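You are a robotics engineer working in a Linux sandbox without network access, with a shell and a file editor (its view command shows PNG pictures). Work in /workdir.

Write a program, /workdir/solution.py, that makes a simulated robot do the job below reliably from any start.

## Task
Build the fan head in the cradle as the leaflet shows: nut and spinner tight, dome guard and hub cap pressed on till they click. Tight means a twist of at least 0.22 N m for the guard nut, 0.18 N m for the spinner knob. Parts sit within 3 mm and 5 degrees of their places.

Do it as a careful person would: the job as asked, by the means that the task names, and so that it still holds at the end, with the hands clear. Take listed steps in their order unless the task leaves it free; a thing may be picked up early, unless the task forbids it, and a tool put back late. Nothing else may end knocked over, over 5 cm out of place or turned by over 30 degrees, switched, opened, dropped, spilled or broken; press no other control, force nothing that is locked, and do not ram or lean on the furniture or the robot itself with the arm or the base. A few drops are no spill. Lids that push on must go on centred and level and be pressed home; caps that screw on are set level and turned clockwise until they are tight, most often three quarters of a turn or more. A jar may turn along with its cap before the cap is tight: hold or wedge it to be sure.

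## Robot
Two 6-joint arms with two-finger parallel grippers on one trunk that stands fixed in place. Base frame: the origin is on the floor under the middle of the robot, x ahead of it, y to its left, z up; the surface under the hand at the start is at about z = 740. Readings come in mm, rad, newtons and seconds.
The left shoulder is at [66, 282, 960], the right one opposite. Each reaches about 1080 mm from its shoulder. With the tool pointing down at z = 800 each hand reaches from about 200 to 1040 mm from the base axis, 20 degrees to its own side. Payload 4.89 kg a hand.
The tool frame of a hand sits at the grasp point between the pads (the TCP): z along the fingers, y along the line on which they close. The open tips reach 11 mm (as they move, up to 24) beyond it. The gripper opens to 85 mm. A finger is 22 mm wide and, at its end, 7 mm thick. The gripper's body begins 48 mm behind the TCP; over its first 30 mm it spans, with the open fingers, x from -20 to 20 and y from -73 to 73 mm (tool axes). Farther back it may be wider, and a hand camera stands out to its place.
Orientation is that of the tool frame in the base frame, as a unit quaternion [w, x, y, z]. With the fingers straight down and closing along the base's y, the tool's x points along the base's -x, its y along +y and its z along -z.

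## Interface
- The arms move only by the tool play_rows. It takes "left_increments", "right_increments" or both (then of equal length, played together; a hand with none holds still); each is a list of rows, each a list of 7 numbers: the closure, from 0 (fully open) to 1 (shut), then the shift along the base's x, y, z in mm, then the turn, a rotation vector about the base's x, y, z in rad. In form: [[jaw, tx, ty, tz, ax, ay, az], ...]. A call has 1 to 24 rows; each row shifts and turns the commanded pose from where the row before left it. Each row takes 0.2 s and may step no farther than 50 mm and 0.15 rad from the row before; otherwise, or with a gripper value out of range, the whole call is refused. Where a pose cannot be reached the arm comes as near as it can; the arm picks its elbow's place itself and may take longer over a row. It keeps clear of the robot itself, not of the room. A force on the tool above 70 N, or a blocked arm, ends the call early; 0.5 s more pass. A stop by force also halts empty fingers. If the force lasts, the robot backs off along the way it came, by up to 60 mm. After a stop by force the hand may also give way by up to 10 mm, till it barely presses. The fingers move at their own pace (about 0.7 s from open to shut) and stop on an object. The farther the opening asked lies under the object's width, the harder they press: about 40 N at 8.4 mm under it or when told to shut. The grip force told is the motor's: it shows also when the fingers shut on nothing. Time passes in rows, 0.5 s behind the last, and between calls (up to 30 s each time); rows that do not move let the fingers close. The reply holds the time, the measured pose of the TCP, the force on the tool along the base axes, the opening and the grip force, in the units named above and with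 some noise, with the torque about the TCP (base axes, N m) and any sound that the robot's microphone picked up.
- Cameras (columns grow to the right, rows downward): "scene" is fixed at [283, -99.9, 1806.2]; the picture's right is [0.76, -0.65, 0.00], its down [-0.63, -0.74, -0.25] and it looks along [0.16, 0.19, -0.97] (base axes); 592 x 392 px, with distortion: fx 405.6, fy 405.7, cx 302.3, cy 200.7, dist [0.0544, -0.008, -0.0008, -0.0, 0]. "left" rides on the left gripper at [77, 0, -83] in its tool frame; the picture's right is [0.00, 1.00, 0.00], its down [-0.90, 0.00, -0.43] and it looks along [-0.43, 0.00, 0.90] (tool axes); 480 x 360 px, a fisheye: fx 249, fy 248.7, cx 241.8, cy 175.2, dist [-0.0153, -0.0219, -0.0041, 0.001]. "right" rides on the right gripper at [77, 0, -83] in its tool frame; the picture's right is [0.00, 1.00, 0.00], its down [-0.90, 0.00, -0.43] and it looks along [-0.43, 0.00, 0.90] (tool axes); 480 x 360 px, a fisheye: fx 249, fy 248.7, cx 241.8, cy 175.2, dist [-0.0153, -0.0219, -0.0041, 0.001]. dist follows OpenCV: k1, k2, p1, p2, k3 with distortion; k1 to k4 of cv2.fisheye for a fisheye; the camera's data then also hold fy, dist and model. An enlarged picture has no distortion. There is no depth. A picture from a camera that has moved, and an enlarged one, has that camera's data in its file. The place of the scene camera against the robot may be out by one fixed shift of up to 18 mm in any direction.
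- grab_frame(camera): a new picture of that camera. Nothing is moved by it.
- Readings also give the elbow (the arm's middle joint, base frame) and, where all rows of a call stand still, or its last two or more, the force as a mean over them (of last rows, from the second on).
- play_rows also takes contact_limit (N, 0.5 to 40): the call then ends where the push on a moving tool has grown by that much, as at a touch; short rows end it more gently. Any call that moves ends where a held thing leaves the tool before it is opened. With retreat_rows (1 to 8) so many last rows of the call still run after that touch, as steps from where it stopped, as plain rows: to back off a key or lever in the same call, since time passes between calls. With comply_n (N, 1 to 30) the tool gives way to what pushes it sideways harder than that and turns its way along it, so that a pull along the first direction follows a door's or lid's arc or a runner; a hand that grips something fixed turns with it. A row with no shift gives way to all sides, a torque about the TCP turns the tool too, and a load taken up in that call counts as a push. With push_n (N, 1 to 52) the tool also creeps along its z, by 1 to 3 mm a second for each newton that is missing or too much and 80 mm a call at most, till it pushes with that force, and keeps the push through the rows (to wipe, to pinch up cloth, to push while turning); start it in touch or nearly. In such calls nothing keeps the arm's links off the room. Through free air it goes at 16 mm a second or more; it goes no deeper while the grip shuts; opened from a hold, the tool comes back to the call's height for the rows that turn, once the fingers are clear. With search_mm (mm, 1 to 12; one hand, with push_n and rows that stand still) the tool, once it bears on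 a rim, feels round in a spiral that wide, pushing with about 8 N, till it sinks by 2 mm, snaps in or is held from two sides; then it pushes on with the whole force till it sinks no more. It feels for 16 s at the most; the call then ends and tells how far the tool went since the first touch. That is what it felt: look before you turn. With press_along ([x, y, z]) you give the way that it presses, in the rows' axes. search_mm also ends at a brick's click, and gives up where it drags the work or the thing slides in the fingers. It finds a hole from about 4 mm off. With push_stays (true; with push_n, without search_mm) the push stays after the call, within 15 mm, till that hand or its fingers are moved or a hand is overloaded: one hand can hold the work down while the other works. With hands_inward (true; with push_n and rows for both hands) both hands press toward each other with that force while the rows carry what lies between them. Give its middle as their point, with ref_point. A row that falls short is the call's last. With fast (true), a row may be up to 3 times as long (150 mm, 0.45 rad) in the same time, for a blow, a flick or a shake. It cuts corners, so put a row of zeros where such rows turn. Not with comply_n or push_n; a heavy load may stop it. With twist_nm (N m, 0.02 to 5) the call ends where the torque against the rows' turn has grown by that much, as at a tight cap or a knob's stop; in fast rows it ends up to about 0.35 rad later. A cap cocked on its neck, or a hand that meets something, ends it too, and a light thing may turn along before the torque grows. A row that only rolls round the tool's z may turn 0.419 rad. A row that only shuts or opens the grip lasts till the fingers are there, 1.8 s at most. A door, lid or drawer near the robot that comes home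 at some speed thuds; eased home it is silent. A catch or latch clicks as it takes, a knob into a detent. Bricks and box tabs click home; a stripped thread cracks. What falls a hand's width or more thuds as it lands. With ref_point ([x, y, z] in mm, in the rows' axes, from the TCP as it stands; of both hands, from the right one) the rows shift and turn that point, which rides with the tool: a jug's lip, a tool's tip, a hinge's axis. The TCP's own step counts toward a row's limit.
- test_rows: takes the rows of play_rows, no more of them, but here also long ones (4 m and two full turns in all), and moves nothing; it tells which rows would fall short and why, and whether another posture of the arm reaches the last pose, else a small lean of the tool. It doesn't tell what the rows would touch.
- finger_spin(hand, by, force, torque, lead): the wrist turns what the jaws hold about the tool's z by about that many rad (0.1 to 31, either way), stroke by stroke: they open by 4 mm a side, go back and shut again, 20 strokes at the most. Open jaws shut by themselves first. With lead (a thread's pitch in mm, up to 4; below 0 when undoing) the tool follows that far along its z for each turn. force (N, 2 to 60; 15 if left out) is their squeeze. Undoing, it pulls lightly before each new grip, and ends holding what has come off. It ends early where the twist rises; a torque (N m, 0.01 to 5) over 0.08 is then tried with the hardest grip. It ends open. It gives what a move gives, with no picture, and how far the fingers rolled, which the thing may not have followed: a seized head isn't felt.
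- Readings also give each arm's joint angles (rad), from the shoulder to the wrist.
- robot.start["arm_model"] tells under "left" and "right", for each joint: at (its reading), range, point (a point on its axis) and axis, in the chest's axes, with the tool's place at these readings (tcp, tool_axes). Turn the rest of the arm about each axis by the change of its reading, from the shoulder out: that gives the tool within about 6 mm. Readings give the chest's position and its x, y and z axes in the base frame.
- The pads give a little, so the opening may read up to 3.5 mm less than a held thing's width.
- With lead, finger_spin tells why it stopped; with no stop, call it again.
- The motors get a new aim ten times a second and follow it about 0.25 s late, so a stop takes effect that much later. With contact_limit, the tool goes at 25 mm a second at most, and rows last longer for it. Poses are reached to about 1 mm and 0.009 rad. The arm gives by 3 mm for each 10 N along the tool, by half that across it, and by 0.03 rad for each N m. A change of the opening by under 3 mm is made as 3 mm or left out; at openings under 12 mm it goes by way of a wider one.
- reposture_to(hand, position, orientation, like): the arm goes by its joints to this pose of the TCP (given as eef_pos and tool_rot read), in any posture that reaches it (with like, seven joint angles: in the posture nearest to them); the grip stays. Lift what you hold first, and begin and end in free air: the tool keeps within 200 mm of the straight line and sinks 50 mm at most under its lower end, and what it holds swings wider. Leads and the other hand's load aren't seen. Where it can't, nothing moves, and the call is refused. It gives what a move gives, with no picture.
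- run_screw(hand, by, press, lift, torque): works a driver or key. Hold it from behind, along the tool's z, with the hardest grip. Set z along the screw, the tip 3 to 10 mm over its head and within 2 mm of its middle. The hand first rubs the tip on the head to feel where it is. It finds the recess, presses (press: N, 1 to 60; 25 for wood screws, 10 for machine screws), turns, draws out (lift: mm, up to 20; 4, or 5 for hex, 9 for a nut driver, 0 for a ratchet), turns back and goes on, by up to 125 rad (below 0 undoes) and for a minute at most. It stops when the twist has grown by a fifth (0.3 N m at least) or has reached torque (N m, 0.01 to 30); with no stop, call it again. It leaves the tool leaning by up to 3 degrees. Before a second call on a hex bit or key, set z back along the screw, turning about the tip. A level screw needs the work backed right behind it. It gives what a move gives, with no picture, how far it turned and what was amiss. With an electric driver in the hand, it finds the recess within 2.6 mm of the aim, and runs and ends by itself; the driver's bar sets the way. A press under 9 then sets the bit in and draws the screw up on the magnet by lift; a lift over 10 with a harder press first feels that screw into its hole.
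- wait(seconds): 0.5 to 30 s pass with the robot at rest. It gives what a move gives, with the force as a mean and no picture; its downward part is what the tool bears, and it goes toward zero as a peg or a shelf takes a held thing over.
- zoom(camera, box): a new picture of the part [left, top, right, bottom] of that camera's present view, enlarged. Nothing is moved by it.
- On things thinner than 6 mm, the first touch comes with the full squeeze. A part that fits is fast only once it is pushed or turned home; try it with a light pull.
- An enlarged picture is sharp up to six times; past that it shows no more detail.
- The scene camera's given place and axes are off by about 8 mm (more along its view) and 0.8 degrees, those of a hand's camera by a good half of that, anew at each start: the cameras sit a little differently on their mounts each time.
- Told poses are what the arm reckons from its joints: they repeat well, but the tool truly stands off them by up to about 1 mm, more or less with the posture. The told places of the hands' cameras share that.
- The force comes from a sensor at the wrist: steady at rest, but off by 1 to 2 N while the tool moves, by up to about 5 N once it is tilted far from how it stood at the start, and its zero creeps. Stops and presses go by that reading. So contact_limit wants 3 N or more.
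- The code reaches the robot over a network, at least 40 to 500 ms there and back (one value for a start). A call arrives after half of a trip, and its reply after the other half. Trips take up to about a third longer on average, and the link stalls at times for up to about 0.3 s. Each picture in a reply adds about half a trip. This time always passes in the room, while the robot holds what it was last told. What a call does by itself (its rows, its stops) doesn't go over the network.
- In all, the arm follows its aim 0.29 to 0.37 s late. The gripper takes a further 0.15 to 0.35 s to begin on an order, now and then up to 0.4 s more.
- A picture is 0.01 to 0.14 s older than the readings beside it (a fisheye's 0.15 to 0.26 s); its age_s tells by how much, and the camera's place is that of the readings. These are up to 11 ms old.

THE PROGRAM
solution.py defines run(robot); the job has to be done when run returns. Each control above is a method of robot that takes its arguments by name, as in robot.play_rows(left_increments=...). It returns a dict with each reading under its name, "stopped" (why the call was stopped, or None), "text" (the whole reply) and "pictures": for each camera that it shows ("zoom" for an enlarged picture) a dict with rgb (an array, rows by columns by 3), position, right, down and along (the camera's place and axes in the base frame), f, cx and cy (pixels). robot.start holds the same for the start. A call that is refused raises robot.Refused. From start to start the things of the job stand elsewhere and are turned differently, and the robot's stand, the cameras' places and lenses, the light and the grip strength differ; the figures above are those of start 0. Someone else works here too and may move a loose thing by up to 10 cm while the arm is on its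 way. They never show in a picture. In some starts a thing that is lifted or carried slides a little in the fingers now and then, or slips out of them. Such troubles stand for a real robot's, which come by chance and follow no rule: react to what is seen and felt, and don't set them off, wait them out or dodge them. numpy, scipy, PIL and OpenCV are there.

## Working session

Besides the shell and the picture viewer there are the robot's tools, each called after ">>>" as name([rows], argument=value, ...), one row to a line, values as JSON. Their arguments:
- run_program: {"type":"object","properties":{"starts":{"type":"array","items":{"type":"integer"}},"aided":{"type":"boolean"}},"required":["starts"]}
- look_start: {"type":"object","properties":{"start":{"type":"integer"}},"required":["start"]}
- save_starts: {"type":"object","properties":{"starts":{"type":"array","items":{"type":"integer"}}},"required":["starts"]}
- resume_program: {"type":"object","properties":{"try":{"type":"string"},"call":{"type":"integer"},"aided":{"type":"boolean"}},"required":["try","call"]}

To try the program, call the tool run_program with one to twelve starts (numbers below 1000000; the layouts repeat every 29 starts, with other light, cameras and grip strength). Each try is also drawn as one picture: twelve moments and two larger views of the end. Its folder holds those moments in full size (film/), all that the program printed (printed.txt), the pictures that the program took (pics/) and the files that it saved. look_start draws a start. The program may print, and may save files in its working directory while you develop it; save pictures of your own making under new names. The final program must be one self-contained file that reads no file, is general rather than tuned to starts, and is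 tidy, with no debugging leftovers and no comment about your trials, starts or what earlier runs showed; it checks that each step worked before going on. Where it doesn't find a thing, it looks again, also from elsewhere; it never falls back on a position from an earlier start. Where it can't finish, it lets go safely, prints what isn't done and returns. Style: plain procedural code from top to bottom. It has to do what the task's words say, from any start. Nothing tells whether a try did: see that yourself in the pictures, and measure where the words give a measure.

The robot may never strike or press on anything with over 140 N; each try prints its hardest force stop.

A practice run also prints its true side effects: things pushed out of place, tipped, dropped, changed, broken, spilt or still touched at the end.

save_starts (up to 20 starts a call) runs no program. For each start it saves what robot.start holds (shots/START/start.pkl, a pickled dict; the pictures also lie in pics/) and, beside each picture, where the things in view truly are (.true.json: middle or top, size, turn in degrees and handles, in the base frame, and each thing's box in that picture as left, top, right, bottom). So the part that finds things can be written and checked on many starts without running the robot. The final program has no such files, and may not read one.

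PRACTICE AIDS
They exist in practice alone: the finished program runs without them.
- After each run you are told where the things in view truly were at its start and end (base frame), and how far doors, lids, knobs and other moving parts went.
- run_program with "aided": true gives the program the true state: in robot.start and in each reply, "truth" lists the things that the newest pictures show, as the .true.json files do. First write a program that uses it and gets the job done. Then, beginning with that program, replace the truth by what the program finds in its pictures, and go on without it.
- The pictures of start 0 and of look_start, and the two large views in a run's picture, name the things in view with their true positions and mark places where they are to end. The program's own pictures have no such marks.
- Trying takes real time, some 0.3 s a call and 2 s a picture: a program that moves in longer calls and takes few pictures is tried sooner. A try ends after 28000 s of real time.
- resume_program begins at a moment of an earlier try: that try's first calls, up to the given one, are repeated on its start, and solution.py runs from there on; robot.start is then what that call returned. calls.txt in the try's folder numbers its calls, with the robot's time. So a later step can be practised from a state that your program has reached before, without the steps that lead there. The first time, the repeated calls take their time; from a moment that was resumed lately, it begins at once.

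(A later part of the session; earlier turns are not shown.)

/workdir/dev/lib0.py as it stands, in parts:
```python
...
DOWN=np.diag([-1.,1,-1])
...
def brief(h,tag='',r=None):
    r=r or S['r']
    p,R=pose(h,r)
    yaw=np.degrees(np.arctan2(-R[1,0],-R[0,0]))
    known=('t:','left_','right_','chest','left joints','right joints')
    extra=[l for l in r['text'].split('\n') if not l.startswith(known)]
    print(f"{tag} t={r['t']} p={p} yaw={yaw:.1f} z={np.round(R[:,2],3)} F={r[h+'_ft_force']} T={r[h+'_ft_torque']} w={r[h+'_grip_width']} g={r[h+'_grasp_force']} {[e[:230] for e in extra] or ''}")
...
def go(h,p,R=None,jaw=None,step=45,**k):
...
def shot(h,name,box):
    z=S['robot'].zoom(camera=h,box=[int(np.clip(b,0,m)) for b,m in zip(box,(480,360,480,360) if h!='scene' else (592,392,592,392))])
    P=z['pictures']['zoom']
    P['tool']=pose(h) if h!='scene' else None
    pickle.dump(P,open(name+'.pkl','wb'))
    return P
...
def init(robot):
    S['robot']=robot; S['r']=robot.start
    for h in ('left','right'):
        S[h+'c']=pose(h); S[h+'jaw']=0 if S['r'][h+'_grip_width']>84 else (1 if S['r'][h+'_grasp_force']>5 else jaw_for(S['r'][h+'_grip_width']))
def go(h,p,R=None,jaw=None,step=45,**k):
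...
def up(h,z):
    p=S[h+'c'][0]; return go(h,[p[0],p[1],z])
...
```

```bash
cd /workdir; python3 - <<'EOF'
from PIL import Image,ImageDraw
W=Image.new('RGB',(394*5,261*6))
for i in range(29):
    im=Image.open(f'shots/{i}/pics/000_scene.png').convert('RGB').resize((394,261),Image.LANCZOS)
    ImageDraw.Draw(im).text((4,4),str(i),fill=(255,255,0))
    W.paste(im,(394*(i%5),261*(i//5)))
W.save('dev/m1.png')
EOF
python3 dev/layouts.py | head -30
```

```text
0 297,148,149 | 477,260,-166 | 308,288,-143 | 311,-207,-37 | 509,89,122 | 551,-219,-57 | 365,62,141 | 808,19,-91 z [740.0, 854.0]
1 627,-21,-133 | 475,206,-89 | 439,-73,105 | 367,-209,134 | 425,83,99 | 610,-271,-93 | 520,-105,70 | 858,-57,-85 z [740.0, 854.0]
2 391,339,44 | 609,319,-82 | 405,221,-173 | 386,-53,83 | 455,118,-75 | 575,-108,-78 | 430,-166,-168 | 865,29,-88 z [740.0, 854.0]
3 467,108,109 | 611,277,89 | 401,193,-169 | 428,-46,-18 | 418,435,-54 | 654,-65,-53 | 681,106,83 | 907,68,-87 z [740.0, 854.0]
4 269,282,-101 | 467,223,-17 | 356,397,43 | 287,6,-81 | 547,76,139 | 531,-133,-90 | 411,-3,-18 | 770,77,-91 z [740.0, 854.0]
5 333,160,147 | 374,429,-155 | 438,265,55 | 291,38,-88 | 548,197,-157 | 462,-75,-91 | 283,-126,141 | 710,265,-91 z [740.0, 854.0]
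6 348,146,-180 | 521,136,147 | 327,62,134 | 346,-122,-165 | 449,329,134 | 562,-202,-84 | 390,-289,-160 | 795,-115,-91 z [740.0, 854.0]
7 330,198,23 | 367,347,104 | 276,111,-89 | 288,-83,132 | 511,91,-47 | 482,-191,-89 | 307,-241,88 | 715,-47,-92 z [740.0, 854.0]
8 570,140,-99 | 548,366,-159 | 406,59,-77 | 352,-70,-70 | 452,142,9 | 542,-113,-86 | 320,-208,-174 | 772,9,-96 z [740.0, 854.0]
9 435,303,-147 | 636,318,-83 | 481,386,66 | 433,139,132 | 647,60,90 | 572,-122,24 | 406,-75,-162 | 884,59,-94 z [740.0, 854.0]
10 386,264,-117 | 577,291,51 | 432,126,80 | 388,-49,83 | 355,-247,180 | 595,-121,64 | 356,-187,-85 | 845,84,-85 z [740.0, 854.0]
11 369,167,-156 | 567,248,125 | 449,82,32 | 416,-40,-86 | 643,34,151 | 598,-130,-84 | 450,-175,29 | 822,86,-85 z [740.0, 854.0]
12 426,235,-162 | 552,384,-2 | 325,174,10 | 316,-46,-162 | 393,370,69 | 542,-75,-100 | 315,-169,-163 | 801,90,-95 z [740.0, 854.0]
13 426,252,91 | 358,502,176 | 546,307,161 | 318,116,80 | 304,247,-15 | 503,-6,-92 | 364,-129,-28 | 776,121,-79 z [740.0, 854.0]
14 312,225,-26 | 533,344,13 | 540,164,94 | 314,-109,138 | 391,32,173 | 572,-138,-84 | 311,-256,-105 | 800,140,-87 z [740.0, 854.0]
15 277,218,167 | 482,282,107 | 269,384,-137 | 306,-22,-4 | 529,105,73 | 510,-63,-87 | 295,-147,-105 | 730,204,-85 z [740.0, 854.0]
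16 709,199,-58 | 704,3,-145 | 525,99,27 | 447,-29,75 | 656,156,123 | 492,-265,-140 | 653,-195,-29 | 881,-229,-142 z [740.0, 854.0]
17 362,41,119 | 569,242,-75 | 406,183,70 | 382,-280,40 | 599,-52,-11 | 603,-276,-91 | 687,-47,22 | 840,-35,-91 z [740.0, 854.0]
18 325,260,8 | 462,257,5 | 420,115,51 | 283,-149,89 | 336,61,-74 | 471,-139,-2 | 294,-263,117 | 733,50,-89 z [740.0, 854.0]
19 612,40,94 | 502,192,-92 | 359,356,17 | 379,-113,108 | 367,301,-80 | 601,-166,96 | 360,27,-164 | 841,113,-100 z [740.0, 854.0]
20 408,216,-6 | 609,301,-2 | 406,378,78 | 414,58,-156 | 599,8,122 | 562,-135,-93 | 385,-187,128 | 868,109,-93 z [740.0, 854.0]
21 580,51,62 | 539,353,-3 | 323,290,16 | 355,146,72 | 538,185,-76 | 523,-99,-94 | 355,-209,78 | 814,74,-89 z [740.0, 854.0]
22 579,153,179 | 515,284,2 | 389,257,6 | 425,60,-43 | 417,-278,168 | 615,-155,-96 | 431,-216,-10 | 836,35,-86 z [740.0, 854.0]
23 351,209,1 | 562,411,-84 | 252,440,-106 | 281,43,-172 | 568,151,-130 | 463,-32,88 | 285,-158,23 | 739,6,-94 z [740.0, 854.0]
24 756,100,31 | 955,224,-127 | 840,319,10 | 543,52,37 | 675,-104,-138 | 574,-169,-134 | 375,-23,-3 | 906,-153,-142 z [740.0, 854.0]
25 321,270,125 | 503,294,100 | 326,105,4 | 272,-142,-67 | 501,30,180 | 506,-161,-31 | 301,-276,125 | 742,-2,-88 z [740.0, 854.0]
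26 381,165,141 | 541,132,-11 | 324,65,48 | 321,-191,94 | 447,-110,65 | 534,-254,-106 | 556,-15,-17 | 768,-25,-90 z [740.0, 854.0]
27 548,81,-13 | 514,288,-81 | 259,126,-68 | 287,-26,-65 | 430,90,155 | 492,-192,-95 | 338,-192,171 | 741,4,-93 z [740.0, 854.0]
28 275,75,-110 | 508,182,21 | 297,257,-6 | 264,-162,-98 | 321,-40,-140 | 490,-183,-82 | 302,-330,73 | 755,-61,-86 z [740.0, 854.0]
{'spinner knob', 'blue plug', 'hub cap', 'wiring chart', 'green plug', 'yellow plug', 'bowl guard', 'fan motor', 'red plug', 'dome guard', 'leaflet', 'fan impeller', 'guard nut'}
```

View /workdir/dev/m1.png

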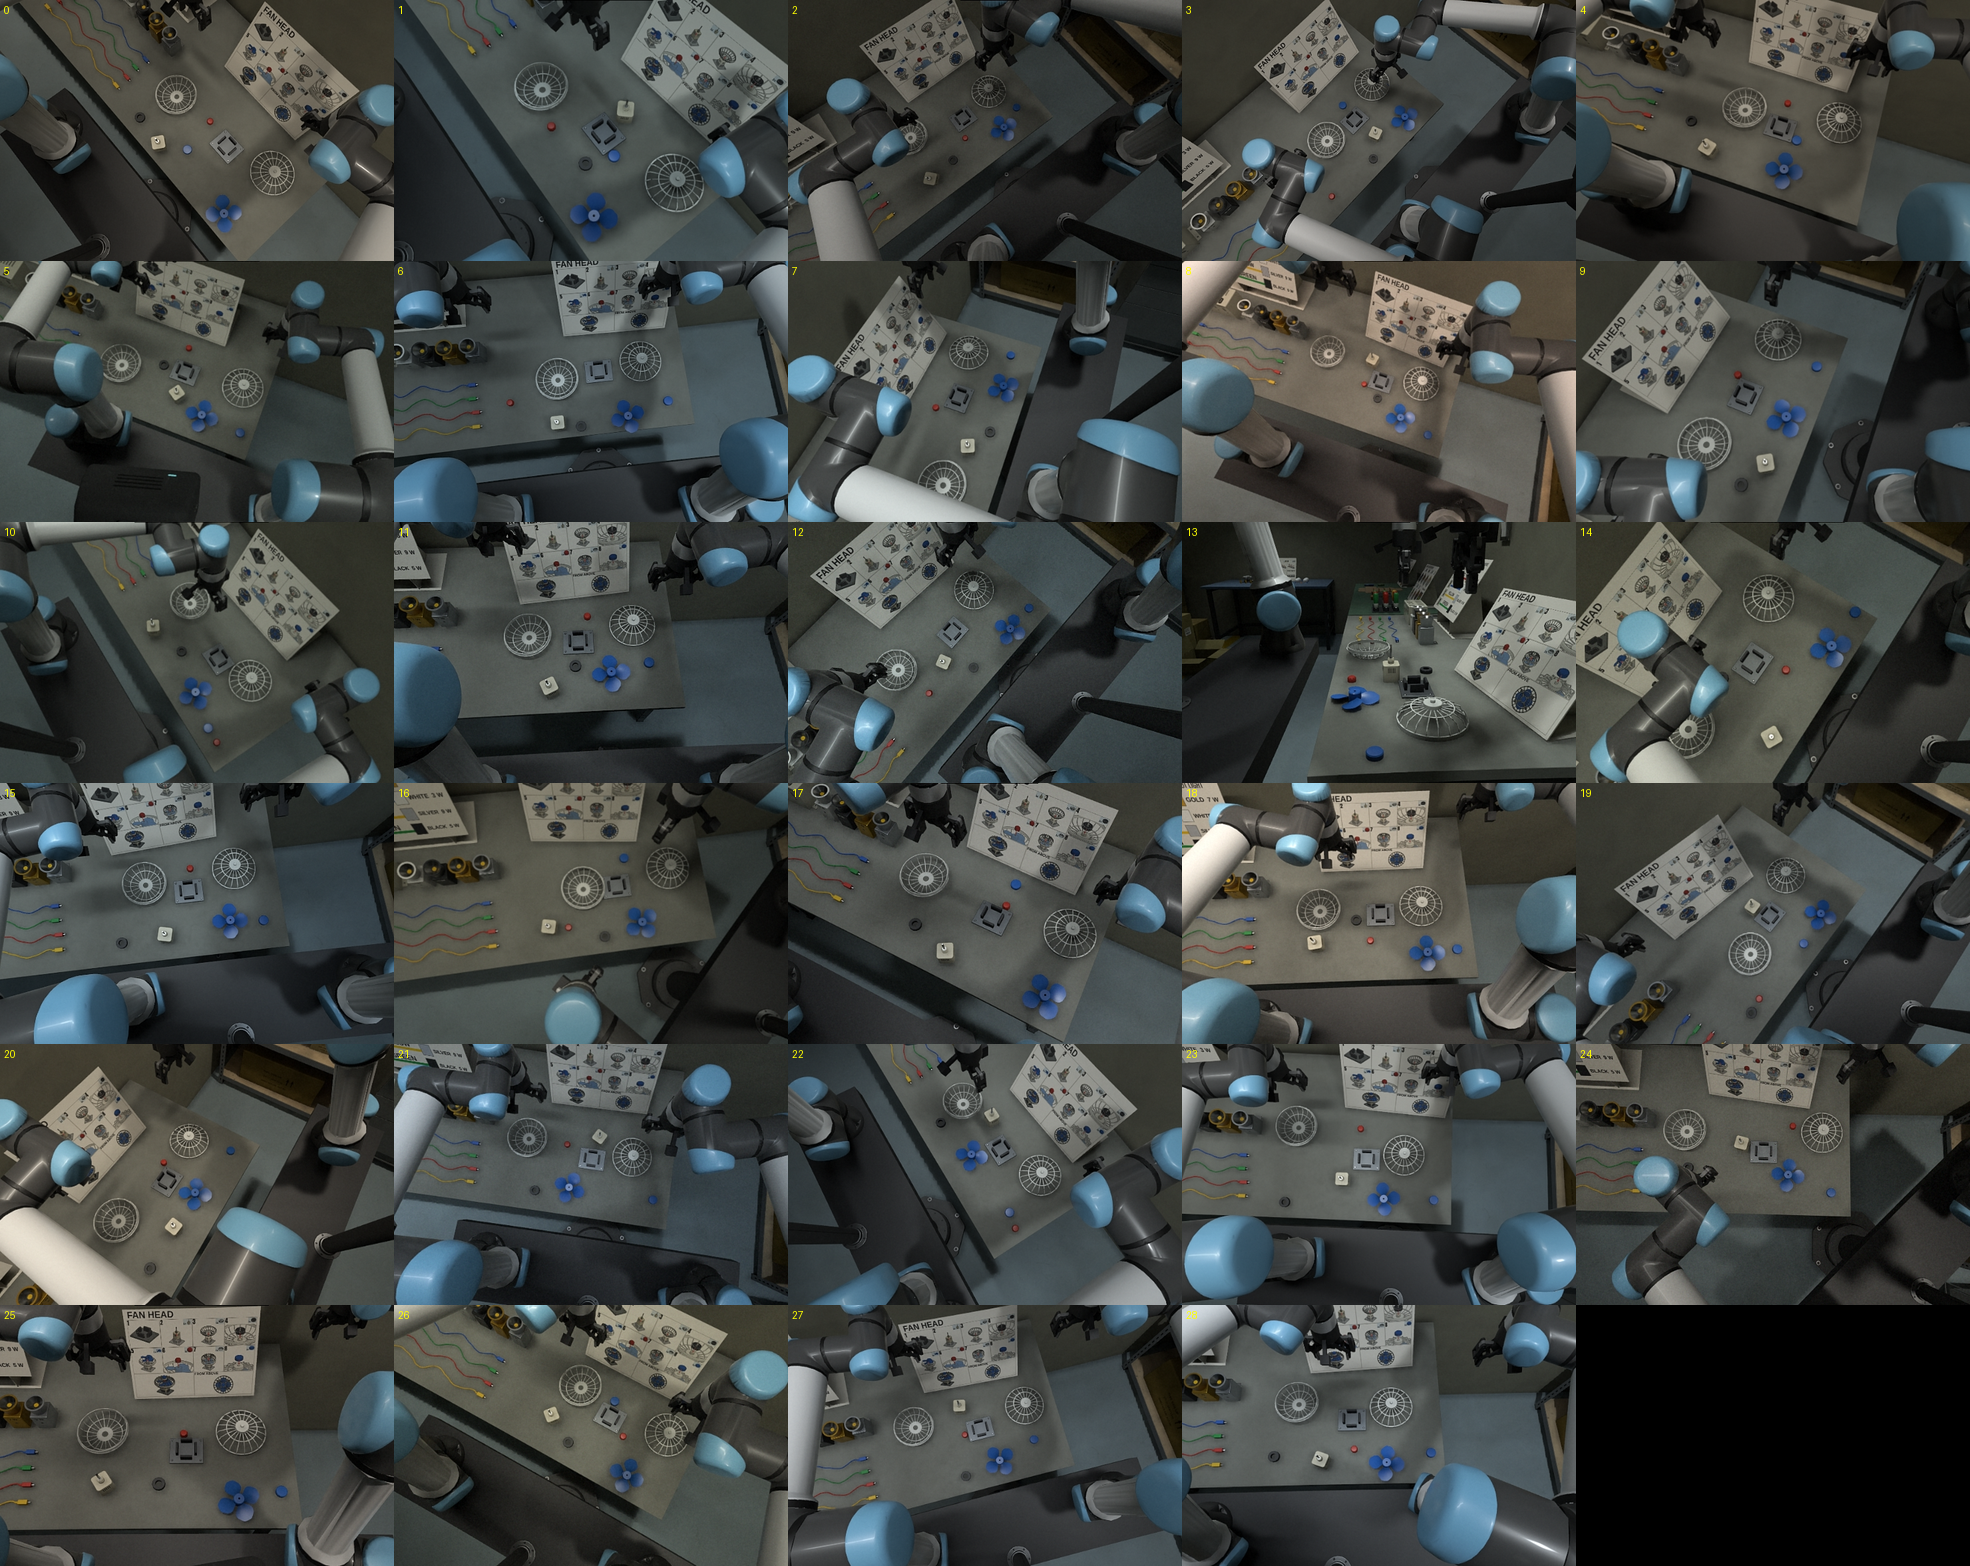

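```bash
cd /workdir; ls runs/021_start0/pics | head; cat runs/021_start0/pics/$(ls runs/021_start0/pics | grep zoom | grep json | head -1); cat > dev/e14.py <<'EOF'
def run(robot):
    init(robot)
    for h in ('left','right'): up(h,1100)
    go('left',[400,480,1100],DOWN)
    for k,(x,y) in enumerate(((430,-230),(580,-230),(580,0),(430,0))):
        go('right',[x,y,1100],DOWN); brief('right')
        shot('right',f'r{k}',[122,0,362,240])
    go('right',[400,-450,1100],DOWN); brief('right')
    for k,(x,y) in enumerate(((430,420),(580,420),(580,200),(430,200))):
        go('left',[x,y,1100],DOWN); brief('left')
        shot('left',f'l{k}',[122,0,362,240])
EOF
cat dev/lib0.py dev/e14.py > solution.py
```

```text
300_zoom.json
300_zoom.png
305_right.json
305_right.png
308_right.json
308_right.png
311_right.json
311_right.png
314_right.json
314_right.png
{"position": [412.9, -30.4, 979.1], "right": [-0.0027, 1.0, -0.0015], "down": [0.8981, 0.0031, 0.4399], "along": [0.4399, -0.0002, -0.8981], "f": 176.3, "cx": 239.3, "cy": 226.8, "age_s": 0.25}
```

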